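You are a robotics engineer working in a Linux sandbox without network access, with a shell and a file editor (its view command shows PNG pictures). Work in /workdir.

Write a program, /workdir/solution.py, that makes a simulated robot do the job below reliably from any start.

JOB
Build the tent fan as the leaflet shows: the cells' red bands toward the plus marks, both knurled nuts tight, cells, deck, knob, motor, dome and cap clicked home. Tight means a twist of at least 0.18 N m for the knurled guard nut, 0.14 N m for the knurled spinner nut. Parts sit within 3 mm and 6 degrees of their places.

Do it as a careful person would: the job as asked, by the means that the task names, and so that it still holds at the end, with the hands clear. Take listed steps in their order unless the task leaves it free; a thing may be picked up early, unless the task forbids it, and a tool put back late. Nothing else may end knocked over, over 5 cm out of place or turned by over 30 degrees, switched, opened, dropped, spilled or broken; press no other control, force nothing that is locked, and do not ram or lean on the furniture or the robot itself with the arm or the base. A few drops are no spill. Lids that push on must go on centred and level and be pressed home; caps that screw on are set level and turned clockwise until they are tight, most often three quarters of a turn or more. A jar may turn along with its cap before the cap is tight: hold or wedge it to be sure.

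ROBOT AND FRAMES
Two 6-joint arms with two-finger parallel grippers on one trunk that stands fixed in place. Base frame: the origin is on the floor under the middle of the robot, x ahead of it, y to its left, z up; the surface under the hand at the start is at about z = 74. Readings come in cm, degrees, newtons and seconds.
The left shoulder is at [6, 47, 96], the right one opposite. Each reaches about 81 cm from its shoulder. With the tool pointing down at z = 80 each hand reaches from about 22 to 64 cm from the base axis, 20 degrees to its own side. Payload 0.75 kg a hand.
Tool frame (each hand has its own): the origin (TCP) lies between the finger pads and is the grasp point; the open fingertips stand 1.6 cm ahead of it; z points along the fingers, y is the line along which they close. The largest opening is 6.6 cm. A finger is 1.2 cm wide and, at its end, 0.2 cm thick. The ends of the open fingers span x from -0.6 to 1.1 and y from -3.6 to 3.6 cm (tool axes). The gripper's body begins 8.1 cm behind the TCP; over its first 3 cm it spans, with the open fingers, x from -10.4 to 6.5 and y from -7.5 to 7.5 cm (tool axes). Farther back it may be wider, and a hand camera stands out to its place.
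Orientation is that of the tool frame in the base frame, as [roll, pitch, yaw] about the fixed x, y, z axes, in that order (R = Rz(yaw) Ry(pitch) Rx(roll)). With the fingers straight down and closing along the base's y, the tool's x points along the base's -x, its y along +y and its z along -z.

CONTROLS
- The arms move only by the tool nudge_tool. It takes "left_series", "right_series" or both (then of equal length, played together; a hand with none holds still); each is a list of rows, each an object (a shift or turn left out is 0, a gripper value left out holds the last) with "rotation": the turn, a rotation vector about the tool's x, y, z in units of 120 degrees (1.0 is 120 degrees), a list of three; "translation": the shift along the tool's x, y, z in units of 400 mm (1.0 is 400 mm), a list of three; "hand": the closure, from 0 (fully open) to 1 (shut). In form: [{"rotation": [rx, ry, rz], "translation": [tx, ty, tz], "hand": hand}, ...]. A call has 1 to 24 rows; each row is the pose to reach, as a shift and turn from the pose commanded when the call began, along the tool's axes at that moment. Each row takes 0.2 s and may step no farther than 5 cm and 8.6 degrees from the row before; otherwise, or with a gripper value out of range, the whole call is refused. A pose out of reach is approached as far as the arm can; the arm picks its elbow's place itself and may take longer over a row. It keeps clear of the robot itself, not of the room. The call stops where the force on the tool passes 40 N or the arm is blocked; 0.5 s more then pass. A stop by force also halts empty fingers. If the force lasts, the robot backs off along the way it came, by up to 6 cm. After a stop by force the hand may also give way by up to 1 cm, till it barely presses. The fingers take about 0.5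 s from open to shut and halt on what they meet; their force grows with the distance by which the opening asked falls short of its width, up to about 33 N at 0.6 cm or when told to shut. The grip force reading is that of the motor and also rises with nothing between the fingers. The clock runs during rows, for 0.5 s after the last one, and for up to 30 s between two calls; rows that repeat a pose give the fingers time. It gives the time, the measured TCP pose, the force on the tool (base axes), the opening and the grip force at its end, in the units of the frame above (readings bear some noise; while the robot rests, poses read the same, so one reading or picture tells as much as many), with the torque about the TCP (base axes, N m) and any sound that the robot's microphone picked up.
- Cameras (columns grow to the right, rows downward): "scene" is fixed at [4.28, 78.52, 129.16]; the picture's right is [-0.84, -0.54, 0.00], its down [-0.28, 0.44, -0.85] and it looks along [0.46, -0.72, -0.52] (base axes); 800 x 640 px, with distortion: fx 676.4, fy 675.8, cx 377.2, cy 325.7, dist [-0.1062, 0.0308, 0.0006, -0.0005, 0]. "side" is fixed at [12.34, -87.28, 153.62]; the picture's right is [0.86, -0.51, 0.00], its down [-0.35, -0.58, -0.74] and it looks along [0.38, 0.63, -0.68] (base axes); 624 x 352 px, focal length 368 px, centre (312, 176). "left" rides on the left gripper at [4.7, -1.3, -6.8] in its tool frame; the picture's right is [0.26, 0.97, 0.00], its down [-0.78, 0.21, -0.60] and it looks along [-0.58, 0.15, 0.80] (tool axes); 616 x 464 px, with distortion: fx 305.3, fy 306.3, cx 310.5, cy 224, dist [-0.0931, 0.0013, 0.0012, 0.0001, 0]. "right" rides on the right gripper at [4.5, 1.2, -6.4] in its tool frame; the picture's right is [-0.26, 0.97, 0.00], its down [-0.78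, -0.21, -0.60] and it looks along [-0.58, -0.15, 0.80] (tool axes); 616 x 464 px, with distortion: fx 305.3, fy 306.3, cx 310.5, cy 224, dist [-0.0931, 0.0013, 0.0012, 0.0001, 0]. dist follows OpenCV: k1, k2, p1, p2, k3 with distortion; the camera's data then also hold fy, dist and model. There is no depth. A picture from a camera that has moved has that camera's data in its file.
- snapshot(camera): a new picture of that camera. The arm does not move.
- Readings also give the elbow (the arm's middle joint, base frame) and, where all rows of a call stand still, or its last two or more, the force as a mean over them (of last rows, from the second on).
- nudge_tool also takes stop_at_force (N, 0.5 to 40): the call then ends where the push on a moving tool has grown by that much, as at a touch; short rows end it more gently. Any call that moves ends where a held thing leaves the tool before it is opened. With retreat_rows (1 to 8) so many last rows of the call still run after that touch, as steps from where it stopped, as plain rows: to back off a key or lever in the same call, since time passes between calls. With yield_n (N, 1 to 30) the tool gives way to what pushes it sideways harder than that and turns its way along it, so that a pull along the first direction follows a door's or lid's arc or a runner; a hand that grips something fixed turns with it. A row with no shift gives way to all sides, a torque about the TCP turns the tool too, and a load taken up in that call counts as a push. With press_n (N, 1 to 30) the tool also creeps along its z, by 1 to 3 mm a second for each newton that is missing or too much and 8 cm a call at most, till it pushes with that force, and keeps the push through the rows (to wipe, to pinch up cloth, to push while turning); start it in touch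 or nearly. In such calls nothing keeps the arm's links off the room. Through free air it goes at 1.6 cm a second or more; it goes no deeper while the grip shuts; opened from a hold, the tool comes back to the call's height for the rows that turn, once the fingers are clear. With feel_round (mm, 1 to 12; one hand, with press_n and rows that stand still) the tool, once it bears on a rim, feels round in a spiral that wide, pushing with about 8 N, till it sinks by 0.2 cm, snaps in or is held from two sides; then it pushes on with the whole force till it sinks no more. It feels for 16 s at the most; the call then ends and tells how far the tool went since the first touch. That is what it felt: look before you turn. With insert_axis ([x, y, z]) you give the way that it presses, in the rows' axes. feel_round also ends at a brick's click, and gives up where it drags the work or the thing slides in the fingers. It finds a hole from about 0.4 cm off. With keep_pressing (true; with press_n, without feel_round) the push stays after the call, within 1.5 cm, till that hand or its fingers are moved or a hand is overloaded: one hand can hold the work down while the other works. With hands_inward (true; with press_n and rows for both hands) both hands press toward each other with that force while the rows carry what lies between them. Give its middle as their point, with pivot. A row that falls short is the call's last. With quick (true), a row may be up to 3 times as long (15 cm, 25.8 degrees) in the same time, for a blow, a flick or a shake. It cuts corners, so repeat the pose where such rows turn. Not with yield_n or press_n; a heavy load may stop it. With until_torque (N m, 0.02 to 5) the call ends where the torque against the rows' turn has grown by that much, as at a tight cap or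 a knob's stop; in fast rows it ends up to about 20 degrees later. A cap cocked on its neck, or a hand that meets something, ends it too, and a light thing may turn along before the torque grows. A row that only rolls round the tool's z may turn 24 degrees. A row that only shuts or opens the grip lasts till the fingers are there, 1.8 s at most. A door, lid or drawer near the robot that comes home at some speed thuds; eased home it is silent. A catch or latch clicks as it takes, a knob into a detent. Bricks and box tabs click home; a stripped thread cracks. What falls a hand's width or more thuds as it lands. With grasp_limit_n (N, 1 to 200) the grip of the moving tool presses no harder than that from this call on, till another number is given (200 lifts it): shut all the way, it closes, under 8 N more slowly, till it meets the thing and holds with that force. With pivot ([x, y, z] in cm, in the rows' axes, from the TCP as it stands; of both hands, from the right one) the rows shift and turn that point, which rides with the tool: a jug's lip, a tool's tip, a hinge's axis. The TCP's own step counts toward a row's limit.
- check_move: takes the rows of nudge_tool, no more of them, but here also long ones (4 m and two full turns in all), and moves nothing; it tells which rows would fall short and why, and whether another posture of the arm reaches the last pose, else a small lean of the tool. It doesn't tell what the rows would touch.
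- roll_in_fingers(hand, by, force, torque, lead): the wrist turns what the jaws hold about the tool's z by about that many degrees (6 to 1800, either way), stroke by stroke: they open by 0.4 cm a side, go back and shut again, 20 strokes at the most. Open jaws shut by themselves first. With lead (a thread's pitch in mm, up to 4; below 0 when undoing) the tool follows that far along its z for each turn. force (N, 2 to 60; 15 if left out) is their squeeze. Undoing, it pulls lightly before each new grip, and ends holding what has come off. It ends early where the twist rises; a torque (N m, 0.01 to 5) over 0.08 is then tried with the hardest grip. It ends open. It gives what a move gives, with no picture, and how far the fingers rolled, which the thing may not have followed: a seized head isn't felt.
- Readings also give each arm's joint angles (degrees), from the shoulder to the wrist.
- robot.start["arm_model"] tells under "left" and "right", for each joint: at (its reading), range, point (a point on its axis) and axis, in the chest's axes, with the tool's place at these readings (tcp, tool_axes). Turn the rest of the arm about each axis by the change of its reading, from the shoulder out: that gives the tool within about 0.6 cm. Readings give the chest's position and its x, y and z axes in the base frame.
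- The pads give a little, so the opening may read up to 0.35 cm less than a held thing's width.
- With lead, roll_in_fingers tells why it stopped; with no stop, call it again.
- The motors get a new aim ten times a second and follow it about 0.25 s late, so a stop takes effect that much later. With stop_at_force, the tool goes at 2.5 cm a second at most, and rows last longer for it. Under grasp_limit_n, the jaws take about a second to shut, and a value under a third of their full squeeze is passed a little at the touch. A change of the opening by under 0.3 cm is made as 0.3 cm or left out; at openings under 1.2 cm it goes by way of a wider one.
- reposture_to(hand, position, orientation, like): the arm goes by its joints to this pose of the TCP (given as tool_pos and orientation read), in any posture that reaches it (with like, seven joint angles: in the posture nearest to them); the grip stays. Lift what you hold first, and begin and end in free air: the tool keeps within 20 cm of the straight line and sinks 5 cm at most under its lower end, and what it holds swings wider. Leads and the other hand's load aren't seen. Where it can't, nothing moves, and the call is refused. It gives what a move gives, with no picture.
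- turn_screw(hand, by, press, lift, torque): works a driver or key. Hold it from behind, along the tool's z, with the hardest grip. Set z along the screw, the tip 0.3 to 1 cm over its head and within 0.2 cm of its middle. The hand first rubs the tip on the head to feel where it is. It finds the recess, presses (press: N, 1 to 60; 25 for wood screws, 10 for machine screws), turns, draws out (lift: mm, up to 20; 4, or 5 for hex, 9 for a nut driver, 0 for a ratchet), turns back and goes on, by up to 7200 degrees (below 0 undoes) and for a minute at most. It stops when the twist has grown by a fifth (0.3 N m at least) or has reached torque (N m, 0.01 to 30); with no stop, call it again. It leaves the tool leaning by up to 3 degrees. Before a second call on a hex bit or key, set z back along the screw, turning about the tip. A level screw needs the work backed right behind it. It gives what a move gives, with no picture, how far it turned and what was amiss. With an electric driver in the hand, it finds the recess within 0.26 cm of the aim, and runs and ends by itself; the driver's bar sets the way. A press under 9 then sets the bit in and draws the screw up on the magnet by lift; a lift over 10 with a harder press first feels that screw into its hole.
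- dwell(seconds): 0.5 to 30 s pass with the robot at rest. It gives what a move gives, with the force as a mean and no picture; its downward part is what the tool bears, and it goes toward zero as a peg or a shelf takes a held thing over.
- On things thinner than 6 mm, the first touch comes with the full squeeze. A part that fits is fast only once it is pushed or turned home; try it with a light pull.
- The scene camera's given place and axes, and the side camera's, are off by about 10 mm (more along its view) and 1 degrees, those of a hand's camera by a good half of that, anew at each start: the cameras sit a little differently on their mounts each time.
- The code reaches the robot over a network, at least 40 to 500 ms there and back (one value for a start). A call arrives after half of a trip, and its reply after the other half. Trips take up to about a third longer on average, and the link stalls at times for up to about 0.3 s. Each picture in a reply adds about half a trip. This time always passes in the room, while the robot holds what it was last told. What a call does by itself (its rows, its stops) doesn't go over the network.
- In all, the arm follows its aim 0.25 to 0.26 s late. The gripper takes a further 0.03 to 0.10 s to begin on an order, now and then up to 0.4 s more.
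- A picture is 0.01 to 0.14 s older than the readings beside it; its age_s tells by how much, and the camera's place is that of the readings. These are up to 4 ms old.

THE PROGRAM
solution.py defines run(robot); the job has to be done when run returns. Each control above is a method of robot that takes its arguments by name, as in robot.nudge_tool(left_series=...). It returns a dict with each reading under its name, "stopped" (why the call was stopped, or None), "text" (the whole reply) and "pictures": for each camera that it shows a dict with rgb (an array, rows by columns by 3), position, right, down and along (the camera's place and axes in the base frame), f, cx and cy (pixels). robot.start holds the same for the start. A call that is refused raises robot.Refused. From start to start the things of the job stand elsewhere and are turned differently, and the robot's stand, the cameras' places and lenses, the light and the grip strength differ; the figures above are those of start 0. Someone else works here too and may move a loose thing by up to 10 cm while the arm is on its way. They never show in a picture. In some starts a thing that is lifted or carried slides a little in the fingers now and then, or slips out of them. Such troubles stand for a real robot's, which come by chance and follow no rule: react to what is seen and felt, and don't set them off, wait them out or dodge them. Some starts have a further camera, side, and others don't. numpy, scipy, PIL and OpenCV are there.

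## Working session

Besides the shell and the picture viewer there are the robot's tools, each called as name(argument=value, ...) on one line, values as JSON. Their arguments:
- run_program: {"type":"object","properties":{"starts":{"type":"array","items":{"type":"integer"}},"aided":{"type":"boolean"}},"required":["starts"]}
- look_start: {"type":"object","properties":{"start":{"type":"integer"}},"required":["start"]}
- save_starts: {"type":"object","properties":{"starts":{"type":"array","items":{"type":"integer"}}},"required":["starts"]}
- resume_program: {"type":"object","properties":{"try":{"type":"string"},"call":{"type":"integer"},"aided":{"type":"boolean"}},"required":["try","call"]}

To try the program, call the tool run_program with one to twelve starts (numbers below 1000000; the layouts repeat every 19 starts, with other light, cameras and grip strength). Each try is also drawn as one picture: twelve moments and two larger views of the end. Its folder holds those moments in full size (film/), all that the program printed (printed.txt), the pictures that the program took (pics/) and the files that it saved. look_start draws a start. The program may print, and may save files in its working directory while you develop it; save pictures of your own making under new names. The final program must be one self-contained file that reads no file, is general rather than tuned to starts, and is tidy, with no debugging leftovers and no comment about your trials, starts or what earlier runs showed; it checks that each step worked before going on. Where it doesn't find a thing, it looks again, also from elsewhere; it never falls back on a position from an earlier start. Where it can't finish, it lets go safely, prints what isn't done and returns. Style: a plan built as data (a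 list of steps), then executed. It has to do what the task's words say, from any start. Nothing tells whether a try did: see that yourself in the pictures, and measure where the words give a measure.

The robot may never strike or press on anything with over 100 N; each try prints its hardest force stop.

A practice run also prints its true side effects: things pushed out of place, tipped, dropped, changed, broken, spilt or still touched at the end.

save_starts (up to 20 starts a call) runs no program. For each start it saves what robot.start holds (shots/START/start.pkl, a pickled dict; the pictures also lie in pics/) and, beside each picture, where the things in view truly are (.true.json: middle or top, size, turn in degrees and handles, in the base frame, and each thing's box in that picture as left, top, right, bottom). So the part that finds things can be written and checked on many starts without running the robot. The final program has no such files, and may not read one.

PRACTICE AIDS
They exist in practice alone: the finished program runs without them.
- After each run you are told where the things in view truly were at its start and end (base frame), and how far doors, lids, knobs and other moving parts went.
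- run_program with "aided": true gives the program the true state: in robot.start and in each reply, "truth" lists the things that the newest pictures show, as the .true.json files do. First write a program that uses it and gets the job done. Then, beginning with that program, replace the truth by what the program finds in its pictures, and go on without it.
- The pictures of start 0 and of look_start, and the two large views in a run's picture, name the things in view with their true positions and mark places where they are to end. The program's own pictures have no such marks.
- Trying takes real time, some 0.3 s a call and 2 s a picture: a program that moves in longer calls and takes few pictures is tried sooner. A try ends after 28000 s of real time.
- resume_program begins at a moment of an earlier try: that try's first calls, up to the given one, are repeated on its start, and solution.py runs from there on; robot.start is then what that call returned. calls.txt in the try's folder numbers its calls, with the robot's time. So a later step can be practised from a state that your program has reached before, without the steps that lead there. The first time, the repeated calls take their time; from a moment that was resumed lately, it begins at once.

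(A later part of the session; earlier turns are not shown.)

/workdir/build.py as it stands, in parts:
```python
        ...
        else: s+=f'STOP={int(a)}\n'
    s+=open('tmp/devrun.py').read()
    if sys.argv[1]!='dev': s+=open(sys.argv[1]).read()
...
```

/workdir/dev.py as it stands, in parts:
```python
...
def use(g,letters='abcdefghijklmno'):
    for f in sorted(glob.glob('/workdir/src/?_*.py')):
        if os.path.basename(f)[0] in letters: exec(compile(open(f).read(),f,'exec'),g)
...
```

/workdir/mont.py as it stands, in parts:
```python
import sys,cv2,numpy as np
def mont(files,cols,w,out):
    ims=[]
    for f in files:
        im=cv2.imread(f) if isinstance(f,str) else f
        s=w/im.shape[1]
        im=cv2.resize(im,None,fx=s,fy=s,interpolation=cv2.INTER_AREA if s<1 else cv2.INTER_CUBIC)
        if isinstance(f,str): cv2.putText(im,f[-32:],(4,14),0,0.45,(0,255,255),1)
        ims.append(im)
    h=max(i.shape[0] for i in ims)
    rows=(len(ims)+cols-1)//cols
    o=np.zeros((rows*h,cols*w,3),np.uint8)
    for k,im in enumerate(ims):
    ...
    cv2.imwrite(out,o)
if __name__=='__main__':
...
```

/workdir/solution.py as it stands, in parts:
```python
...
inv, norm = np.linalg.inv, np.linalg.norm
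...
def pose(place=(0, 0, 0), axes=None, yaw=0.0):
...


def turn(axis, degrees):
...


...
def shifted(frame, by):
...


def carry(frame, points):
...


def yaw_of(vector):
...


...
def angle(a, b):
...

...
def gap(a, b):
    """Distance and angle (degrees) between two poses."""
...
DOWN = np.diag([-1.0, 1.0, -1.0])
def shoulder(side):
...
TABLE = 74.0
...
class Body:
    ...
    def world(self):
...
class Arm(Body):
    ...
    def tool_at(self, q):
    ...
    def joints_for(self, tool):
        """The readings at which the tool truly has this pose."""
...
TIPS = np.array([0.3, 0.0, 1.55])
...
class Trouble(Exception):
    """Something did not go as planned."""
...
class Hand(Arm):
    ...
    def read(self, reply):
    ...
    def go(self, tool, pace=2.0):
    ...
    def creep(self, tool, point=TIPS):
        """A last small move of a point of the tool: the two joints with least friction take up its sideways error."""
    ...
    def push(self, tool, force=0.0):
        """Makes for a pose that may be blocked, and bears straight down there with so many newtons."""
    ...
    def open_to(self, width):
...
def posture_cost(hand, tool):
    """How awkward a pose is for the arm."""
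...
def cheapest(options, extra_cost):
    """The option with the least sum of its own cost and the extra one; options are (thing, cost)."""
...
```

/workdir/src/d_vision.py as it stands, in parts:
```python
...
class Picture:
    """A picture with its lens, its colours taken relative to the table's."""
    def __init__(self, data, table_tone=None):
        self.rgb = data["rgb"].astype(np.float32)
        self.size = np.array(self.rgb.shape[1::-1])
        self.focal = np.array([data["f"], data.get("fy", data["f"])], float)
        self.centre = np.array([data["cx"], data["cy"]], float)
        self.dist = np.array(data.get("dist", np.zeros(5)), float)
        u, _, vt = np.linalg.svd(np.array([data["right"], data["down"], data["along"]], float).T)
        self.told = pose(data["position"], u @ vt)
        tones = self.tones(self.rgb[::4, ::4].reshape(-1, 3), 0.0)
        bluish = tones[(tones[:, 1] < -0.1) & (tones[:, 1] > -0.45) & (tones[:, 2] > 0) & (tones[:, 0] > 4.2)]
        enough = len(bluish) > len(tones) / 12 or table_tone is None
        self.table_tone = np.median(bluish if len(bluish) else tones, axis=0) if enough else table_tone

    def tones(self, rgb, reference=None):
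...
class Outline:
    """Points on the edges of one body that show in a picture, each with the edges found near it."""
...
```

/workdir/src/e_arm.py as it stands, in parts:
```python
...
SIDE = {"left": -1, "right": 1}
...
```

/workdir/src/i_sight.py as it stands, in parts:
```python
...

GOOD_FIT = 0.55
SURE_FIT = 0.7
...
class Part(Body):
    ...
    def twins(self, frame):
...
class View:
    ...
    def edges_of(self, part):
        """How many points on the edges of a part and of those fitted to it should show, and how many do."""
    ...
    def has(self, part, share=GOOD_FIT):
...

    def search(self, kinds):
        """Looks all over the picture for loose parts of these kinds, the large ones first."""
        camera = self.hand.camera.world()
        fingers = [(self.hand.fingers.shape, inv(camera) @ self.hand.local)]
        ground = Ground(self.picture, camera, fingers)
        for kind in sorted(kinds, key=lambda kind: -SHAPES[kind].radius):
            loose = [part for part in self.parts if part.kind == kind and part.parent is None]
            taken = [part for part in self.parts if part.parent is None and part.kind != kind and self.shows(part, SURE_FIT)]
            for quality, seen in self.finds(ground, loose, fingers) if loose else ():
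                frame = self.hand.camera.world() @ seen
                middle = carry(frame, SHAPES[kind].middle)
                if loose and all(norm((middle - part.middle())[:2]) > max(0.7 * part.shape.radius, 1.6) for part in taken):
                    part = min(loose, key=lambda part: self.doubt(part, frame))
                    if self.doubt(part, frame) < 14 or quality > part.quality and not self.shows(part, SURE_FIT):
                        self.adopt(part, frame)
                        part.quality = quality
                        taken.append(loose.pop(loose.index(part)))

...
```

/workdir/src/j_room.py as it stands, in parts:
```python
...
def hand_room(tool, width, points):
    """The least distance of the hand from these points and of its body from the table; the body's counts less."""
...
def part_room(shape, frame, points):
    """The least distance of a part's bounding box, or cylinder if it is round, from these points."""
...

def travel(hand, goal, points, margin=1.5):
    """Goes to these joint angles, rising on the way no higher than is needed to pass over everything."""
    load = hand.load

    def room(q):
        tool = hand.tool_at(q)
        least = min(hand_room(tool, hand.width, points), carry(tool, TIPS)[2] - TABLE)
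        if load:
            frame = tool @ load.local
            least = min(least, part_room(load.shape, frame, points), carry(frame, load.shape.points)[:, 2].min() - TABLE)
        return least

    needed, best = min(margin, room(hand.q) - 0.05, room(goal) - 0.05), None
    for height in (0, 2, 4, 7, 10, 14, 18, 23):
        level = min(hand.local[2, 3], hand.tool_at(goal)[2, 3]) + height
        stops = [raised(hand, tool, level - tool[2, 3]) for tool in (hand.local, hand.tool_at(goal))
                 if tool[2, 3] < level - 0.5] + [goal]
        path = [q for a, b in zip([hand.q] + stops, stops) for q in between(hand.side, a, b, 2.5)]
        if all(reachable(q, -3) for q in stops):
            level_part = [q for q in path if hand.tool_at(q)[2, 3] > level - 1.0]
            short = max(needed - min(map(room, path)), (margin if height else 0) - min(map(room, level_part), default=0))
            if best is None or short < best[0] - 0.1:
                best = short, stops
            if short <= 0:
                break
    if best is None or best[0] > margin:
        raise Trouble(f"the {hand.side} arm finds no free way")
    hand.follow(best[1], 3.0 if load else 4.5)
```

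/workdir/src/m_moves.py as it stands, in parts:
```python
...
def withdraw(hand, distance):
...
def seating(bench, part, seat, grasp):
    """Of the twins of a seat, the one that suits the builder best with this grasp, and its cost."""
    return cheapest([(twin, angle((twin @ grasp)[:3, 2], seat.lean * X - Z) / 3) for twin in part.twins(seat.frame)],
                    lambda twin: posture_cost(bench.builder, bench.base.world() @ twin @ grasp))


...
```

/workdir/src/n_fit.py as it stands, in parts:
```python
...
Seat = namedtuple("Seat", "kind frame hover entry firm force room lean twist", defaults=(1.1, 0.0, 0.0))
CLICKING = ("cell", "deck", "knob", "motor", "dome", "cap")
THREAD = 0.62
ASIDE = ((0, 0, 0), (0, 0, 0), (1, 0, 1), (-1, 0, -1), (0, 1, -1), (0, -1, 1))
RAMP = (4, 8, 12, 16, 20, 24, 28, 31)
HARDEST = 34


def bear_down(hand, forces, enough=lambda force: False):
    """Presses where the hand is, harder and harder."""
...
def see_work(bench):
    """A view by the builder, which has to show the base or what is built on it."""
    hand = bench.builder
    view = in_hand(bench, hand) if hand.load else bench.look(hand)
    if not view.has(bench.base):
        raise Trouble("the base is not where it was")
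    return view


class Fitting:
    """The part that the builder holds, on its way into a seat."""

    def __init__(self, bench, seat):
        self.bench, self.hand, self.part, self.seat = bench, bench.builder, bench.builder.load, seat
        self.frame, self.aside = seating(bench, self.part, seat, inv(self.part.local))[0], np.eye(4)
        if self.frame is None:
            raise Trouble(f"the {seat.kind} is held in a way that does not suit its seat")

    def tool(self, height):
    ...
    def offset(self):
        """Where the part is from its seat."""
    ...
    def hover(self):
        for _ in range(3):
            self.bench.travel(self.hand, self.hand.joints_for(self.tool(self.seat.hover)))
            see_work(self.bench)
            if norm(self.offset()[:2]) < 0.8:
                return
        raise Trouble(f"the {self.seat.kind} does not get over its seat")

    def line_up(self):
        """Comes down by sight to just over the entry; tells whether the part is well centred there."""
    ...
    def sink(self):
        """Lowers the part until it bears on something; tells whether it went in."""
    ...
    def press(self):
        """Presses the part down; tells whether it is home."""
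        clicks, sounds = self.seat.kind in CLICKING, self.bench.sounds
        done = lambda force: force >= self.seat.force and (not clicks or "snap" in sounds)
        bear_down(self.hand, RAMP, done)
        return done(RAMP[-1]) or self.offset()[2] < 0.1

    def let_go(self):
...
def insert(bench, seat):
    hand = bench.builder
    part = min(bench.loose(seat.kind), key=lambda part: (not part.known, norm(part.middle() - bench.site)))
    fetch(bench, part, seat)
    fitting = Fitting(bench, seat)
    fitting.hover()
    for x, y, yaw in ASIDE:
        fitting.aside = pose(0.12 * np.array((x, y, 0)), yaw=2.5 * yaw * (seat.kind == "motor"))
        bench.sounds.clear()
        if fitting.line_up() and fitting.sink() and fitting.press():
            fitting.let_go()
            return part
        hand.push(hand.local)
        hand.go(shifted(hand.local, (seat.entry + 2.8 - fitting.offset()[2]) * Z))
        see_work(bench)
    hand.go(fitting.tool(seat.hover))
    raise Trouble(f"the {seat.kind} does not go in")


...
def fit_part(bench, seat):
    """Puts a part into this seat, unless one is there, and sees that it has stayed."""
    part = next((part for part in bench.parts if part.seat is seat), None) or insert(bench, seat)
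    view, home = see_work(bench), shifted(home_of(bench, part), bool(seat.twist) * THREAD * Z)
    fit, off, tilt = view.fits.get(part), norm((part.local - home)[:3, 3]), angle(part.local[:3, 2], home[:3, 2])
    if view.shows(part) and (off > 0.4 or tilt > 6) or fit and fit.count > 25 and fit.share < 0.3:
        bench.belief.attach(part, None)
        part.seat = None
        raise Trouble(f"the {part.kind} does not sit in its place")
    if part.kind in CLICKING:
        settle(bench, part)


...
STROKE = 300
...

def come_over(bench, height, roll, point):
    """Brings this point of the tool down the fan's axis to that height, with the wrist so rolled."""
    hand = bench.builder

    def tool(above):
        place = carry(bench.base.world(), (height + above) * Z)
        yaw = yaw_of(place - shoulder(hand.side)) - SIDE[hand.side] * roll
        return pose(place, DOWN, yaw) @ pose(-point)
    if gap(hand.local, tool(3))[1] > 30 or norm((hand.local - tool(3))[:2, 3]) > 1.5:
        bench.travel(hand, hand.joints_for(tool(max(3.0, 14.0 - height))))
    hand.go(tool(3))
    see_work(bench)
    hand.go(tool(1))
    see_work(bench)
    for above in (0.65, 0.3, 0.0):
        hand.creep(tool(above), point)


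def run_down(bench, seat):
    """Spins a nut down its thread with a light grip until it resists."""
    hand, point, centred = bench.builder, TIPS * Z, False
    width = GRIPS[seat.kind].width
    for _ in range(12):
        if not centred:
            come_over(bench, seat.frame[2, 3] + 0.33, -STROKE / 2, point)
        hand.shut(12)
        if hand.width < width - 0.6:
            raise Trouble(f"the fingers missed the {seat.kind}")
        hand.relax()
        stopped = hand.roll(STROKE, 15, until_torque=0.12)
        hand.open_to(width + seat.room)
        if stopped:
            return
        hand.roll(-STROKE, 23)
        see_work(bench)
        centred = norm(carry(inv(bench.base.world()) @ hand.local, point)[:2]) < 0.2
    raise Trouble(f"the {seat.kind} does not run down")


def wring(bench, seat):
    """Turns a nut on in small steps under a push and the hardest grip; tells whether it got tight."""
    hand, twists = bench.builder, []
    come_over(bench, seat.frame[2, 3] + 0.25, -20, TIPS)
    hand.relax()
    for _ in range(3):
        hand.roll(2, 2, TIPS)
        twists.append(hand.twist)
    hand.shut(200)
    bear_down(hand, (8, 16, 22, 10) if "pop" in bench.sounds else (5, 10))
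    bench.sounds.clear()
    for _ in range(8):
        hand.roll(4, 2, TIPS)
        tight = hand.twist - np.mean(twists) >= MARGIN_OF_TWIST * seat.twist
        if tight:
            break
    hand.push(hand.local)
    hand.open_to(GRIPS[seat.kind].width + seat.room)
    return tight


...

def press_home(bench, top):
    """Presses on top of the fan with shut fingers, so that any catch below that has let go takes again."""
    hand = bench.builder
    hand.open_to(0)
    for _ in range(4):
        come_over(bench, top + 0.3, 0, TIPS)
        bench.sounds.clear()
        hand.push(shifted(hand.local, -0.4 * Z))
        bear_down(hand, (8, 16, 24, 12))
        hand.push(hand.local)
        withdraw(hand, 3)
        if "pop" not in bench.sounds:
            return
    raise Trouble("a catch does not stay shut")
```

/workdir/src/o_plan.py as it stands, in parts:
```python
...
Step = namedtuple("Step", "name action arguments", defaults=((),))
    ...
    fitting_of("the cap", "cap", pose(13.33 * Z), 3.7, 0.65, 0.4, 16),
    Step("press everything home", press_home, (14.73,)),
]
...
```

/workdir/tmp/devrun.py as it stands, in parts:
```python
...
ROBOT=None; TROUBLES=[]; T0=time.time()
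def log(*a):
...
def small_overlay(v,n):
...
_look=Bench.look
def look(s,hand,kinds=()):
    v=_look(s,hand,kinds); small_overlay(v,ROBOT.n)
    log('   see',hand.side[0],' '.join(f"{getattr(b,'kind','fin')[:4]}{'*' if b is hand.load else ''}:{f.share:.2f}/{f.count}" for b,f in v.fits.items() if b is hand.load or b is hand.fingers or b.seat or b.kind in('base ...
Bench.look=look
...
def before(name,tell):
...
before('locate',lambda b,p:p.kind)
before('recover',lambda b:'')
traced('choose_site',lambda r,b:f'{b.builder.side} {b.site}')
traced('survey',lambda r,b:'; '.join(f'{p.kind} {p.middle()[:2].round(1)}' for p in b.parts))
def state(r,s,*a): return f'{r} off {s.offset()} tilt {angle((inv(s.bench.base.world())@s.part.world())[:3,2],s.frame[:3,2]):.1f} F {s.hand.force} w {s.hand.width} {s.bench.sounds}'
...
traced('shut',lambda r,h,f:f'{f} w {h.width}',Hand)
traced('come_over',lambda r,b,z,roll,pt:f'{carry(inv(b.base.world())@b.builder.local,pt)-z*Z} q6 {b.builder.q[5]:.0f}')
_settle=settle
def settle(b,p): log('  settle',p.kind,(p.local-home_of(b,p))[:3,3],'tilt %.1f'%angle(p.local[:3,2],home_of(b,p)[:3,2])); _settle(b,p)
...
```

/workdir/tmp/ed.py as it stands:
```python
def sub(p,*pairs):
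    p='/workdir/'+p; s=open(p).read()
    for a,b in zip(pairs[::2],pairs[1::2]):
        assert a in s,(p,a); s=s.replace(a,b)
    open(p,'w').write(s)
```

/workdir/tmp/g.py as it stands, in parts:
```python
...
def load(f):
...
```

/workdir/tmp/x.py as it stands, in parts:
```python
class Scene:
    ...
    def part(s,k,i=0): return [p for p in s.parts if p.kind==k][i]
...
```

View /workdir/tmp/m.png

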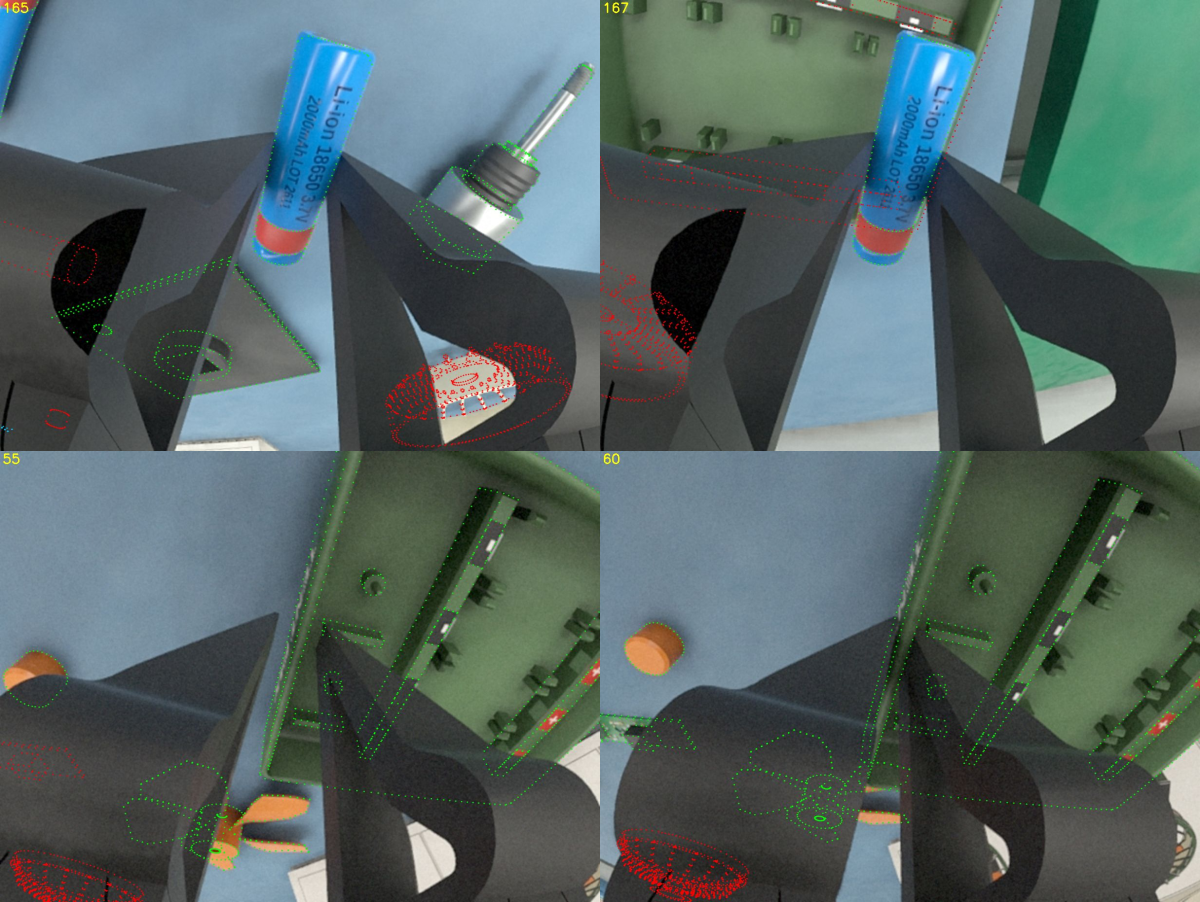

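```bash
cd /workdir && ls runs/038_start0/pics | sed -n '9,16p'; cat runs/038_start0/calls.txt | sed -n '160,168p' | cut -c1-150; cat runs/038_start0/pics/$(ls runs/038_start0/pics | sed -n '9p'); cat > tmp/tt.py <<'E'
from dev import *
use(globals())
import glob,json
for run in sys.argv[1:]:
    print(run)
    for f in sorted(glob.glob(f'runs/{run}/pics/*.json'))[4:]:
        d=json.load(open(f)); d['rgb']=cv2.imread(f[:-5]+'.png')[:,:,::-1]
        if 'left' not in f and 'right' not in f: continue
        p=Picture(d); t=p.tones(p.rgb[::4,::4].reshape(-1,3),0.0)
        b=((t[:,1]<-0.1)&(t[:,1]>-0.45)&(t[:,2]>0)&(t[:,0]>4.2)).mean()
        print(os.path.basename(f)[:5],p.table_tone.round(2),'%.2f'%b, 'fin',np.median(t.reshape(116,154,3)[75:100,2:12].reshape(-1,3),axis=0).round(2),end=' | ')
E
./py tmp/tt.py 038_start0 | fold -w 240 | head -30
```

```text
003_left.json
003_left.png
006_left.json
006_left.png
008_left.json
008_left.png
011_left.json
011_left.png
160 235.8 s snapshot
161 236.8 s nudge_tool
162 237.6 s nudge_tool
163 239.2 s nudge_tool
164 240.5 s nudge_tool
165 240.6 s snapshot
166 245.0 s nudge_tool
167 245.1 s snapshot
168 246.3 s nudge_tool
{"position": [37.56, 11.55, 106.72], "right": [-0.676, 0.7369, 0.0032], "down": [0.7197, 0.6593, 0.2174], "along": [0.1581, 0.1493, -0.9761], "f": 305.3, "cx": 310.5, "cy": 224.0, "fy": 306.3, "dist": [-0.0931, 0.0013, 0.0012, 0.0001, 0], "model": "radial", "age_s": 0.028}038_start0
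003_l [ 4.97 -0.21  0.03] 0.46 fin [4.07 0.01 0.01] | 006_l [ 4.96 -0.21  0.03] 0.52 fin [4.23 0.01 0.01] | 008_l [ 4.94 -0.22  0.03] 0.64 fin [3.7  0.01 0.02] | 011_l [ 4.96 -0.22  0.03] 0.50 fin [4.04 0.01 0.01] | 015_r [ 4.94 -0.18  0.03
] 0.41 fin [4.03 0.04 0.01] | 018_r [ 5.08 -0.19  0.03] 0.45 fin [4.25 0.04 0.01] | 020_r [ 4.97 -0.19  0.03] 0.46 fin [4.19 0.04 0.01] | 023_r [ 4.99 -0.18  0.03] 0.41 fin [4.22 0.04 0.01] | 027_l [ 4.71 -0.23  0.24] 0.62 fin [3.94 0.01 0.
01] | 029_l [ 4.93 -0.21  0.03] 0.43 fin [3.83 0.01 0.01] | 033_r [ 5.06 -0.19  0.03] 0.44 fin [4.21 0.04 0.01] | 039_l [ 4.91 -0.21  0.03] 0.20 fin [3.65 0.01 0.01] | 046_r [ 5.05 -0.19  0.03] 0.43 fin [4.22 0.04 0.01] | 052_l [ 4.87 -0.21
  0.03] 0.31 fin [4.   0.01 0.01] | 054_l [ 4.82 -0.21  0.03] 0.31 fin [4.03 0.01 0.01] | 056_l [ 4.76 -0.22  0.03] 0.32 fin [4.01 0.02 0.01] | 062_l [ 4.69 -0.22  0.03] 0.29 fin [3.95 0.01 0.01] | 066_l [ 4.92 -0.21  0.03] 0.34 fin [4.13 0
.02 0.01] | 077_l [ 4.87 -0.22  0.04] 0.55 fin [3.88 0.01 0.01] | 079_l [ 4.93 -0.22  0.03] 0.57 fin [3.91 0.01 0.01] | 083_l [ 4.99 -0.21  0.03] 0.42 fin [ 3.75 -0.02  0.03] | 085_l [ 4.95 -0.21  0.03] 0.45 fin [ 3.65 -0.04  0.03] | 087_l 
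[ 4.91 -0.21  0.03] 0.45 fin [ 3.66 -0.05  0.03] | 093_l [ 4.95 -0.22  0.03] 0.39 fin [4.38 0.02 0.01] | 095_l [ 4.72 -0.23  0.24] 0.25 fin [4.15 0.02 0.01] | 100_l [ 4.88 -0.22  0.03] 0.41 fin [3.85 0.01 0.01] | 112_l [ 4.91 -0.22  0.04] 0
.56 fin [3.9  0.01 0.01] | 114_l [ 4.87 -0.21  0.03] 0.56 fin [3.85 0.02 0.01] | 117_l [ 4.95 -0.22  0.03] 0.47 fin [ 3.8  -0.03  0.02] | 120_l [ 4.82 -0.22  0.03] 0.45 fin [ 3.7  -0.04  0.01] | 122_l [ 4.79 -0.22  0.03] 0.46 fin [ 3.7  -0.
04  0.01] | 127_l [ 4.82 -0.21  0.03] 0.40 fin [3.9  0.01 0.01] | 130_l [ 4.67 -0.23  0.25] 0.25 fin [4.1  0.02 0.01] | 134_l [ 4.85 -0.22  0.03] 0.40 fin [3.84 0.01 0.01] | 145_l [ 4.9  -0.22  0.04] 0.56 fin [3.89 0.01 0.01] | 148_l [ 4.98
 -0.21  0.03] 0.57 fin [3.98 0.02 0.01] | 151_l [ 4.82 -0.22  0.03] 0.46 fin [ 3.66 -0.04  0.01] | 153_l [ 4.77 -0.22  0.03] 0.44 fin [ 3.65 -0.04  0.01] | 155_l [ 4.83 -0.22  0.03] 0.45 fin [ 3.78 -0.05  0.01] | 161_l [ 4.77 -0.22  0.03] 0
.40 fin [3.74 0.01 0.01] | 163_l [ 4.74 -0.23  0.24] 0.25 fin [4.15 0.01 0.01] | 168_l [ 4.87 -0.22  0.03] 0.40 fin [3.88 0.01 0.01] | 179_l [ 4.97 -0.22  0.04] 0.56 fin [3.96 0.01 0.01] | 181_l [ 4.97 -0.21  0.03] 0.57 fin [3.97 0.02 0.01]
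 | 184_l [ 4.95 -0.22  0.03] 0.46 fin [ 3.8  -0.03  0.01] | 186_l [ 4.92 -0.22  0.03] 0.46 fin [ 3.82 -0.04  0.01] | 188_l [ 4.81 -0.22  0.03] 0.45 fin [ 3.75 -0.05  0.01] | 194_l [ 4.9  -0.22  0.03] 0.41 fin [3.86 0.01 0.01] | 196_l [ 4.7 
 -0.23  0.24] 0.25 fin [4.15 0.02 0.01] | 200_l [ 4.86 -0.22  0.03] 0.39 fin [3.85 0.01 0.01] | 211_l [ 4.94 -0.22  0.04] 0.56 fin [3.94 0.01 0.01] | 214_l [ 4.91 -0.21  0.03] 0.56 fin [3.9  0.01 0.01] | 217_l [ 4.92 -0.22  0.03] 0.47 fin [
 3.76 -0.03  0.01] | 219_l [ 4.83 -0.22  0.03] 0.45 fin [ 3.74 -0.04  0.01] | 221_l [ 4.84 -0.22  0.03] 0.45 fin [ 3.78 -0.05  0.01] | 226_l [ 4.85 -0.22  0.03] 0.39 fin [3.82 0.01 0.01] | 229_l [ 4.74 -0.23  0.24] 0.25 fin [4.16 0.01 0.01]
 | 233_l [ 4.78 -0.22  0.03] 0.39 fin [3.76 0.01 0.01] | 244_l [ 4.94 -0.22  0.04] 0.56 fin [3.93 0.01 0.01] | 
```

```bash
cd /workdir && ls shots | tr '\n' ' '; cat > tmp/tt.py <<'E'
from dev import *
use(globals())
for n in sorted(map(int,os.listdir('shots'))):
    s=pickle.load(open(f'shots/{n}/start.pkl','rb')); o=f'{n:3d} '
    for side in SIDE:
        p=Picture(s['pictures'][side]); t=p.tones(p.rgb[::4,::4].reshape(-1,3),0.0)
        b=((t[:,1]<-0.1)&(t[:,1]>-0.45)&(t[:,2]>0)&(t[:,0]>4.2)).mean()
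        g=p.rgb.mean(2); fin=t.reshape(116,154,3)[85:110,:].reshape(-1,3); fin=fin[fin[:,0]<4.3]
        hp=g-cv2.blur(g,(3,3)); noise=1.48*np.median(np.abs(hp))
        o+=f'{p.table_tone.round(2)} {b:.2f} fin {np.median(fin,axis=0).round(2)} n {noise:.1f} | '
    print(o)
E
./py tmp/tt.py
```

```text
0 1 10 11 12 13 14 15 16 17 18 2 3 4 5 6 7 8 9   0 [ 4.98 -0.21  0.03] 0.44 fin [3.88 0.01 0.02] n 1.3 | [ 4.97 -0.18  0.03] 0.35 fin [3.8  0.03 0.01] n 0.7 | 
  1 [ 4.75 -0.24  0.02] 0.41 fin [ 3.57 -0.01  0.01] n 0.7 | [ 4.65 -0.19  0.02] 0.46 fin [3.49 0.03 0.  ] n 2.0 | 
  2 [ 5.06 -0.18  0.02] 0.47 fin [3.83 0.03 0.01] n 1.3 | [ 4.98 -0.2   0.03] 0.44 fin [3.79 0.01 0.01] n 0.7 | 
  3 [ 4.84 -0.16  0.02] 0.40 fin [3.72 0.07 0.01] n 0.9 | [ 4.8  -0.2   0.02] 0.38 fin [3.75 0.02 0.01] n 1.0 | 
  4 [ 4.88 -0.22  0.01] 0.42 fin [ 3.81  0.   -0.01] n 1.5 | [ 4.95 -0.18  0.03] 0.54 fin [ 3.79 -0.14  0.02] n 1.6 | 
  5 [ 4.74 -0.21  0.03] 0.43 fin [3.58 0.   0.02] n 1.3 | [ 4.8  -0.22  0.03] 0.40 fin [3.63 0.   0.02] n 1.1 | 
  6 [ 4.73 -0.24  0.03] 0.46 fin [ 3.56 -0.01  0.02] n 0.7 | [ 4.73 -0.25  0.03] 0.39 fin [ 3.6  -0.03  0.01] n 1.4 | 
  7 [ 4.78 -0.15  0.03] 0.43 fin [3.66 0.07 0.02] n 0.7 | [ 4.9  -0.14  0.02] 0.43 fin [3.73 0.08 0.01] n 0.8 | 
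  8 [ 4.75 -0.23  0.01] 0.43 fin [3.66 0.   0.  ] n 1.8 | [ 4.64 -0.25  0.02] 0.33 fin [ 3.62 -0.03  0.  ] n 1.0 | 
  9 [ 4.84 -0.17  0.03] 0.46 fin [3.68 0.06 0.01] n 1.6 | [ 4.8  -0.16  0.04] 0.35 fin [3.61 0.06 0.02] n 0.7 | 
 10 [ 4.77 -0.19  0.02] 0.46 fin [3.6  0.03 0.01] n 1.9 | [ 4.91 -0.2   0.01] 0.32 fin [3.78 0.02 0.  ] n 1.3 | 
 11 [ 4.81 -0.18  0.02] 0.39 fin [3.73 0.05 0.01] n 0.8 | [ 4.74 -0.18  0.02] 0.43 fin [3.7  0.04 0.01] n 1.0 | 
 12 [ 5.04 -0.24  0.03] 0.46 fin [ 3.88 -0.02  0.01] n 1.4 | [ 5.04 -0.22  0.02] 0.39 fin [ 3.86 -0.01  0.01] n 0.8 | 
 13 [ 4.9  -0.23  0.03] 0.44 fin [ 3.7  -0.01  0.01] n 1.0 | [ 4.87 -0.21  0.02] 0.46 fin [3.59 0.   0.01] n 0.7 | 
 14 [ 4.85 -0.19  0.03] 0.41 fin [3.7  0.02 0.01] n 2.0 | [ 4.83 -0.18  0.02] 0.40 fin [3.71 0.04 0.  ] n 1.9 | 
 15 [ 4.9  -0.24  0.02] 0.42 fin [ 3.78 -0.03  0.  ] n 1.0 | [ 4.86 -0.25  0.02] 0.42 fin [ 3.79 -0.04 -0.  ] n 1.0 | 
 16 [ 4.89 -0.17  0.03] 0.44 fin [3.82 0.05 0.01] n 0.9 | [ 5.04 -0.16  0.03] 0.37 fin [3.9  0.06 0.01] n 1.2 | 
 17 [ 4.79 -0.18  0.02] 0.46 fin [3.56 0.03 0.01] n 2.0 | [ 5.   -0.19  0.02] 0.42 fin [3.81 0.03 0.  ] n 1.0 | 
 18 [ 5.16 -0.17  0.02] 0.47 fin [4.14 0.05 0.01] n 1.6 | [ 5.12 -0.2   0.03] 0.43 fin [4.07 0.01 0.02] n 0.6 | 
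```

```bash
cd /workdir && cat > tmp/shares.py <<'E'
import sys,re,collections,numpy as np
for r in sys.argv[1:]:
    D=collections.defaultdict(list)
    for l in open(f'/workdir/runs/{r}/log.txt'):
        if ' see ' in l:
            side=l.split(' see ')[1][0]
            for k,s,c in re.findall(r'(\w+\*?):([\d.]+)/(\d+)',l):
                if int(c)>30: D[side+'.'+k].append(float(s))
    print(r,' '.join(f'{k}:{np.percentile(v,5):.2f}/{np.median(v):.2f}/{np.percentile(v,90):.2f}' for k,v in sorted(D.items()) if len(v)>6))
E
./py tmp/shares.py 038_start{0,3,6,9,12,14}; grep -A14 "fit the deck" runs/038_start12/log.txt | head -40 | cut -c1-200
```

```text
038_start0 l.base:0.26/0.84/0.88 l.cell:0.87/0.90/0.90 l.cell*:0.59/0.81/0.83 l.fin:0.51/0.81/0.89
038_start3 l.base:0.75/0.84/0.89 l.boar:0.80/0.84/0.91 l.cell:0.72/0.79/0.87 l.cell*:0.74/0.78/0.82 l.deck:0.93/0.94/0.94 l.deck*:0.42/0.87/0.89 l.fin:0.69/0.85/0.91
038_start6 l.cell:0.87/0.90/0.92 l.fin:0.82/0.90/0.91 r.base:0.78/0.85/0.90 r.boar:0.73/0.76/0.89 r.boar*:0.70/0.73/0.77 r.cell:0.73/0.79/0.82 r.cell*:0.72/0.78/0.83 r.deck:0.32/0.87/0.93 r.deck*:0.77/0.86/0.89 r.fin:0.60/0.85/0.91
038_start9 l.cell:0.86/0.88/0.89 l.fin:0.66/0.71/0.88 r.base:0.79/0.85/0.89 r.boar:0.79/0.86/0.88 r.boar*:0.76/0.77/0.78 r.cell:0.71/0.76/0.85 r.cell*:0.67/0.74/0.79 r.deck*:0.79/0.87/0.89 r.fin:0.69/0.87/0.91
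038_start12 l.base:0.60/0.85/0.89 l.boar:0.73/0.77/0.90 l.boar*:0.69/0.71/0.72 l.cell:0.69/0.74/0.87 l.cell*:0.58/0.76/0.83 l.deck:0.71/0.94/0.94 l.deck*:0.64/0.89/0.90 l.fin:0.52/0.87/0.92 r.fin:0.73/0.87/0.90
038_start14 l.base:0.66/0.79/0.84 l.boar:0.79/0.82/0.85 l.cell:0.61/0.78/0.88 l.cell*:0.61/0.67/0.76 l.deck:0.91/0.93/0.93 l.deck*:0.83/0.86/0.87 l.fin:0.56/0.69/0.73 r.fin:0.82/0.85/0.89
 267 ===== 8 fit the deck 325 s
 267 locate deck
 270    see l fin:0.91/260 deck:0.94/256 
 270 pick deck left at [56.25 14.46 74.86] tilt 15 q [33. 53. 63. -0. 49.  6.]
 273    see l fin:0.85/264 
 275    see l fin:0.87/265 
 277    see l fin:0.89/266 
 280   shut 200 w 4.44
 282    see l fin:0.88/239 deck*:0.87/328 
 282 put deck at [46. 14. 74.] w 4.44
 284    see l fin:0.87/242 deck*:0.90/323 
 287   push 0 z 76.70 lag 0.27 F 1.3 
 288   push 0 z 76.69 lag -0.01 F 1.9 
 290 locate deck
 293    see l fin:0.91/259 deck:0.93/250 
--
 307 TROUBLE fit the deck the base is not where it was
 307 recover 
 309 put deck at [38. 32. 74.] w 4.5
 311    see l fin:0.91/237 deck*:0.89/525 base:0.83/25 
 314   push 0 z 76.34 lag 0.12 F 10.3 
 315   push 0 z 76.34 lag 0.00 F 7.7 
 318 locate base
 321    see l fin:0.82/243 base:0.84/364 boar:0.77/133 cell:0.71/67 cell:0.74/64 cell:0.71/63 cell:0.74/62 
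 321 locate deck
 323    see l fin:0.92/257 deck:0.93/262 base:0.91/10 boar:0.00/0 cell:0.00/0 cell:0.00/0 cell:0.00/0 cell:0.00/0 
 323 pick deck left at [37.84 32.08 74.9 ] tilt 0 q [ 25.  24. 120.   1.  36. -15.]
 326    see l fin:0.92/268 
 328    see l fin:0.93/266 
 330    see l fin:0.92/266 
 333   shut 200 w 4.44
--
 337 TROUBLE fit the deck the base is not where it was
 337 recover 
 339 put deck at [38. 32. 74.] w 4.44
 341    see l fin:0.92/236 deck*:0.90/520 base:0.82/27 
 344   push 0 z 76.49 lag 0.16 F 4.8 
 345   push 0 z 76.49 lag 0.00 F 5.0 
 348 locate base
 351    see l fin:0.82/250 base:0.88/353 boar:0.73/137 cell:0.75/67 cell:0.71/69 cell:0.70/64 cell:0.73/63 
```

```bash
cd /workdir && grep -B9 -A3 "not in the fingers" runs/038_start3/log.txt | cut -c1-170 | head -32; df -h /workdir | tail -1; du -sh runs
```

```text
 359 locate deck
 361    see l fin:0.91/303 deck:0.94/290 base:0.00/0 boar:0.00/0 cell:0.00/0 cell:0.00/0 cell:0.00/0 cell!2.6
 361 pick deck left at [50.33 19.87 74.9 ] tilt 0 q [31. 48. 72.  3. 60. 15.]
 364    see l fin:0.91/313 
 366    see l fin:0.91/315 
 368    see l fin:0.92/315 
 371   shut 200 w 4.45
 373    see l fin:0.90/284 deck*:0.86/419 
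 375    see l fin:0.64/280 deck*:0.41/414 base:0.00/0 bowl:0.49/58 boar:0.00/0 cell:0.00/0 cell:0.00/0 cell:0.00/0 cell:0.00/0 
 375 TROUBLE fit the deck the deck is not in the fingers as it was
 375 recover 
 377 put deck at [50. 20. 74.] w 4.45
 379    see l fin:0.90/283 deck*:0.88/420 
--
 389 locate deck
 391    see l fin:0.90/297 deck:0.94/278 base:0.00/0 boar:0.00/0 cell:0.00/0 cell:0.00/0 cell:0.00/0 cell!2.6
 391 pick deck left at [50.04 19.94 74.9 ] tilt 0 q [31. 47. 73.  3. 59. -0.]
 394    see l fin:0.90/313 
 396    see l fin:0.91/315 
 398    see l fin:0.92/314 
 401   shut 200 w 4.45
 403    see l fin:0.90/286 deck*:0.89/410 
 405    see l fin:0.64/284 deck*:0.42/405 base:0.00/0 bowl:0.48/65 boar:0.00/0 cell:0.00/0 cell:0.00/0 cell:0.00/0 cell:0.00/0 
 405 TROUBLE fit the deck the deck is not in the fingers as it was
 405 recover 
 407 put deck at [50. 20. 74.] w 4.45
 409    see l fin:0.90/286 deck*:0.89/409 
/dev/vda        252G  3.0G   79G   4% /
1.4G	runs
```

```bash
cd /workdir && ./py tmp/ov.py 38:3 373 375 -w 600 -n 2
```

```text
(no output)
```

View /workdir/tmp/m.png

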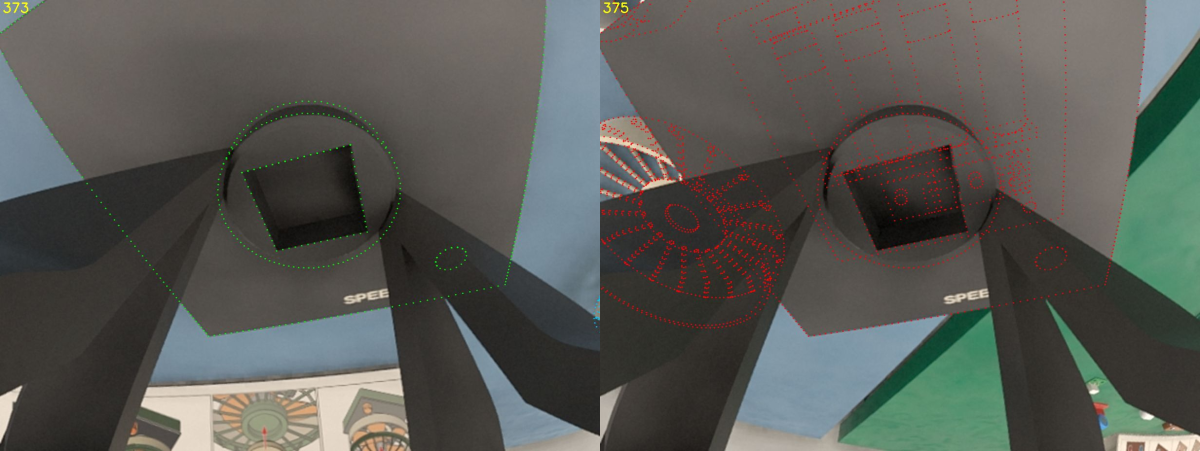

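```bash
cd /workdir && cat > tmp/e.py <<'E'
from ed import sub
sub('src/d_vision.py',
"""        bluish = tones[(tones[:, 1] < -0.1) & (tones[:, 1] > -0.45) & (tones[:, 2] > 0) & (tones[:, 0] > 4.2)]
""","""        bluish = tones[(np.abs(tones - (5.0, -0.2, 0.025)) < (0.7, 0.12, 0.05)).all(1)]
""")
sub('src/i_sight.py','GOOD_FIT = 0.55','GOOD_FIT = 0.5',
"""    def search(self, kinds):
""","""    def edges_after(self, part, shift):
        \"\"\"How many points on a part's edges would show past the fingers and their load after a shift of the hand.\"\"\"
        camera = self.hand.camera.world()
        bodies = [(part.shape, inv(camera) @ shifted(part.world(), -shift))]
        bodies += [(body.shape, inv(camera) @ body.world()) for body in (self.hand.fingers, self.hand.load)]
        return Outline(self.picture, bodies, 0, camera[2, :3], 0).count

    def search(self, kinds):
""")
sub('src/j_room.py',
"""def travel(hand, goal, points, margin=1.5):
    \"\"\"Goes to these joint angles, rising on the way no higher than is needed to pass over everything.\"\"\"
    load = hand.load

    def room(q):
        tool = hand.tool_at(q)
        least = min(hand_room(tool, hand.width, points), carry(tool, TIPS)[2] - TABLE)
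        if load:
            frame = tool @ load.local
            least = min(least, part_room(load.shape, frame, points), carry(frame, load.shape.points)[:, 2].min() - TABLE)
        return least

""","""def laden_room(hand, tool, points):
    \"\"\"The least distance of a hand and its load from these points and from the table.\"\"\"
    least = min(hand_room(tool, hand.width, points), carry(tool, TIPS)[2] - TABLE)
    if hand.load:
        shape, frame = hand.load.shape, tool @ hand.load.local
        least = min(least, part_room(shape, frame, points), carry(frame, shape.points)[:, 2].min() - TABLE)
    return least


def travel(hand, goal, points, margin=1.5):
    \"\"\"Goes to these joint angles, rising on the way no higher than is needed to pass over everything.\"\"\"
    def room(q):
        return laden_room(hand, hand.tool_at(q), points)

""")
sub('src/n_fit.py',
"""CLICKING = ("cell", "deck", "knob", "motor", "dome", "cap")
""","""# The parts that click home, each with the fingers' opening and the height over its origin at which to press on it.
CLICKING = dict(cell=(0, 0.9), deck=(3.5, 1.8), knob=(0, 1.4), motor=(2.55, 3.0), dome=(3.7, 4.2), cap=(0, 1.4))
""",
"HARDEST = 34\n","HARDEST = 34\nFEW_EDGES = 45\n",
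"""    \"\"\"A view by the builder, which has to show the base or what is built on it.\"\"\"""",
"""    \"\"\"A view by the builder, which has to show the base or what is built on it, unless the load hides them.\"\"\"""",
"""    if not view.has(bench.base):
        raise Trouble("the base is not where it was")
    return view
""","""    if not view.has(bench.base) and not (hand.load and view.edges_of(bench.base)[0] < FEW_EDGES):
        raise Trouble("the base is not where it was")
    return view


def peek(bench, view):
    \"\"\"Takes a view of the work from aside, past the load that hides it.\"\"\"
    hand, points, marker = bench.builder, bench.points(), view.marker(bench.base)
    shifts = [carry(turn(Z, yaw), (way, 0, rise)) for way, rise in ((7, 0), (11, 0), (14, 3)) for yaw in range(0, 360, 30)]
    tool, _ = cheapest([(shifted(hand.local, shift), 12 * norm(shift) - min(view.edges_after(marker, shift), 250))
                        for shift in shifts],
                       lambda tool: posture_cost(hand, tool) if laden_room(hand, tool, points) > 1 else math.inf)
    if tool is None:
        raise Trouble("the base cannot be seen")
    bench.travel(hand, hand.joints_for(tool))
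    see_work(bench)


def come_over(bench, place, roll, point=TIPS):
    \"\"\"Brings this point of the tool straight down to a place in the base's frame, with the wrist so rolled.\"\"\"
    hand = bench.builder

    def tool(above):
        target = carry(bench.base.world(), place + above * Z)
        yaw = yaw_of(target - shoulder(hand.side)) - SIDE[hand.side] * roll
        return pose(target, DOWN, yaw) @ pose(-point)
    if gap(hand.local, tool(3))[1] > 30 or norm((hand.local - tool(3))[:2, 3]) > 1.5:
        bench.travel(hand, hand.joints_for(tool(5)))
    hand.go(tool(3))
    see_work(bench)
    hand.go(tool(1))
    see_work(bench)
    for above in (0.65, 0.3, 0.0):
        hand.creep(tool(above), point)


def press_on(bench, part, enough):
    \"\"\"Presses on top of a fitted part with the fingertips.\"\"\"
    hand, (opening, height) = bench.builder, CLICKING[part.kind]
    hand.open_to(opening)
    come_over(bench, part.seat.frame[:3, 3] + (height + 0.9) * Z, np.clip(hand.q[5], -120, 120))
    bench.sounds.clear()
    for _ in range(4):
        hand.push(shifted(hand.local, -0.3 * Z))
    bear_down(hand, RAMP[1:], enough)
    hand.push(hand.local)
    withdraw(hand, 3)
""",
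"""            self.bench.travel(self.hand, self.hand.joints_for(self.tool(self.seat.hover)))
            see_work(self.bench)
            if norm(self.offset()[:2]) < 0.8:
""","""            self.bench.travel(self.hand, self.hand.joints_for(self.tool(self.seat.hover)))
            view = see_work(self.bench)
            if view.edges_of(self.bench.base)[0] < 2 * FEW_EDGES:
                peek(self.bench, view)
                self.bench.travel(self.hand, self.hand.joints_for(self.tool(self.seat.hover)))
            if norm(self.offset()[:2]) < 0.8:
""",
"""        \"\"\"Presses the part down; tells whether it is home.\"\"\"
        clicks, sounds = self.seat.kind in CLICKING, self.bench.sounds
        done = lambda force: force >= self.seat.force and (not clicks or "snap" in sounds)
        bear_down(self.hand, RAMP, done)
        return done(RAMP[-1]) or self.offset()[2] < 0.1
""","""        \"\"\"Presses the part down, until it clicks if it is of that kind.\"\"\"
        bear_down(self.hand, RAMP, lambda force: force >= self.seat.force and is_home(self.bench, self.part))
""",
"""class Fitting:
""","""def is_home(bench, part):
    return part.kind not in CLICKING or "snap" in bench.sounds


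class Fitting:
""",
"""    fitting.hover()
    for x, y, yaw in ASIDE:
        fitting.aside = pose(0.12 * np.array((x, y, 0)), yaw=2.5 * yaw * (seat.kind == "motor"))
        bench.sounds.clear()
        if fitting.line_up() and fitting.sink() and fitting.press():
            fitting.let_go()
            return part
        hand.push(hand.local)
        hand.go(shifted(hand.local, (seat.entry + 2.8 - fitting.offset()[2]) * Z))
        see_work(bench)
    hand.go(fitting.tool(seat.hover))
""","""    for x, y, yaw in ASIDE:
        fitting.aside = pose(0.12 * np.array((x, y, 0)), yaw=2.5 * yaw * (seat.kind == "motor"))
        fitting.hover()
        bench.sounds.clear()
        if fitting.line_up() and fitting.sink():
            fitting.press()
            fitting.let_go()
            return part
        hand.push(hand.local)
        hand.go(shifted(hand.local, (seat.hover - fitting.offset()[2]) * Z))
""",
"""    view, home = see_work(bench), shifted""","""    if not is_home(bench, part):
        press_on(bench, part, lambda force: is_home(bench, part))
    view, home = see_work(bench), shifted""",
"""    if part.kind in CLICKING:
        settle(bench, part)
""","""    if not is_home(bench, part):
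        raise Trouble(f"the {part.kind} does not click")
    if part.kind in CLICKING:
        settle(bench, part)
""",
"""def come_over(bench, height, roll, point):
    \"\"\"Brings this point of the tool down the fan's axis to that height, with the wrist so rolled.\"\"\"
    hand = bench.builder

    def tool(above):
        place = carry(bench.base.world(), (height + above) * Z)
        yaw = yaw_of(place - shoulder(hand.side)) - SIDE[hand.side] * roll
        return pose(place, DOWN, yaw) @ pose(-point)
    if gap(hand.local, tool(3))[1] > 30 or norm((hand.local - tool(3))[:2, 3]) > 1.5:
        bench.travel(hand, hand.joints_for(tool(max(3.0, 14.0 - height))))
    hand.go(tool(3))
    see_work(bench)
    hand.go(tool(1))
    see_work(bench)
    for above in (0.65, 0.3, 0.0):
        hand.creep(tool(above), point)


""","",
"come_over(bench, seat.frame[2, 3] + 0.33, -STROKE / 2, point)","come_over(bench, seat.frame[:3, 3] + 0.33 * Z, -STROKE / 2, point)",
"come_over(bench, seat.frame[2, 3] + 0.25, -20, TIPS)","come_over(bench, seat.frame[:3, 3] + 0.25 * Z, -20)",
"""def press_home(bench, top):
    \"\"\"Presses on top of the fan with shut fingers, so that any catch below that has let go takes again.\"\"\"
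    hand = bench.builder
    hand.open_to(0)
    for _ in range(4):
        come_over(bench, top + 0.3, 0, TIPS)
        bench.sounds.clear()
        hand.push(shifted(hand.local, -0.4 * Z))
        bear_down(hand, (8, 16, 24, 12))
        hand.push(hand.local)
        withdraw(hand, 3)
        if "pop" not in bench.sounds:
            return
    raise Trouble("a catch does not stay shut")
""","""def press_home(bench):
    \"\"\"Presses on top of the fan, so that any catch below that has let go takes again.\"\"\"
    press_on(bench, bench.parts[-1], lambda force: force >= 24)
    if "pop" in bench.sounds:
        raise Trouble("a catch does not stay shut")
""")
sub('src/o_plan.py','Step("press everything home", press_home, (14.73,)),','Step("press everything home", press_home),')
sub('src/m_moves.py',
"""    return cheapest([(twin, angle((twin @ grasp)[:3, 2], seat.lean * X - Z) / 3) for twin in part.twins(seat.frame)],
                    lambda twin: posture_cost(bench.builder, bench.base.world() @ twin @ grasp))
""","""    def askew(tool):
        facing_in = max(-tool[:3, 0] @ seat.frame[:3, 3], 0)
        return angle(tool[:3, 2], seat.lean * X - Z) / 3 + facing_in / 2
    return cheapest([(twin, askew(twin @ grasp)) for twin in part.twins(seat.frame)],
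                    lambda twin: posture_cost(bench.builder, bench.base.world() @ twin @ grasp))
""")
sub('tmp/devrun.py',"lambda r,b,z,roll,pt:f'{carry(inv(b.base.world())@b.builder.local,pt)-z*Z}","lambda r,b,z,roll,pt=TIPS:f'{carry(inv(b.base.world())@b.builder.local,pt)-z}",
"before('recover',lambda b:'')","before('recover',lambda b:'')\nbefore('peek',lambda b,v:'')\nbefore('press_on',lambda b,p,e:p.kind)",
"    v=_look(s,hand,kinds); small_overlay(v,ROBOT.n)\n","""    v=_look(s,hand,kinds); small_overlay(v,ROBOT.n); back=inv(hand.camera.world())
    with open('views.pkl','ab') as f: pickle.dump(dict(n=ROBOT.n,side=hand.side,told=v.picture.told,tone=v.picture.table_tone,cam=hand.camera.world(),width=hand.width,tool=back@hand.local,parts=[(p.kind,back@p.world(),v.fits[p].share if p in v.fits else None,'held' if p is hand.load else 'seat' if p.seat else '') for p in v.parts if p.known]),f)
""")
E
cd tmp && ../py e.py 2>&1 || (cd .. && ./py tmp/e.py); cd /workdir; cat py; ./py build.py dev && ./py -c "import ast;ast.parse(open('solution.py').read())"
```

```text
#!/bin/bash
OMP_NUM_THREADS=1 OPENBLAS_NUM_THREADS=1 PYTHONPATH=$PYTHONPATH:/workdir:/workdir/tmp exec python3 "$@"
```

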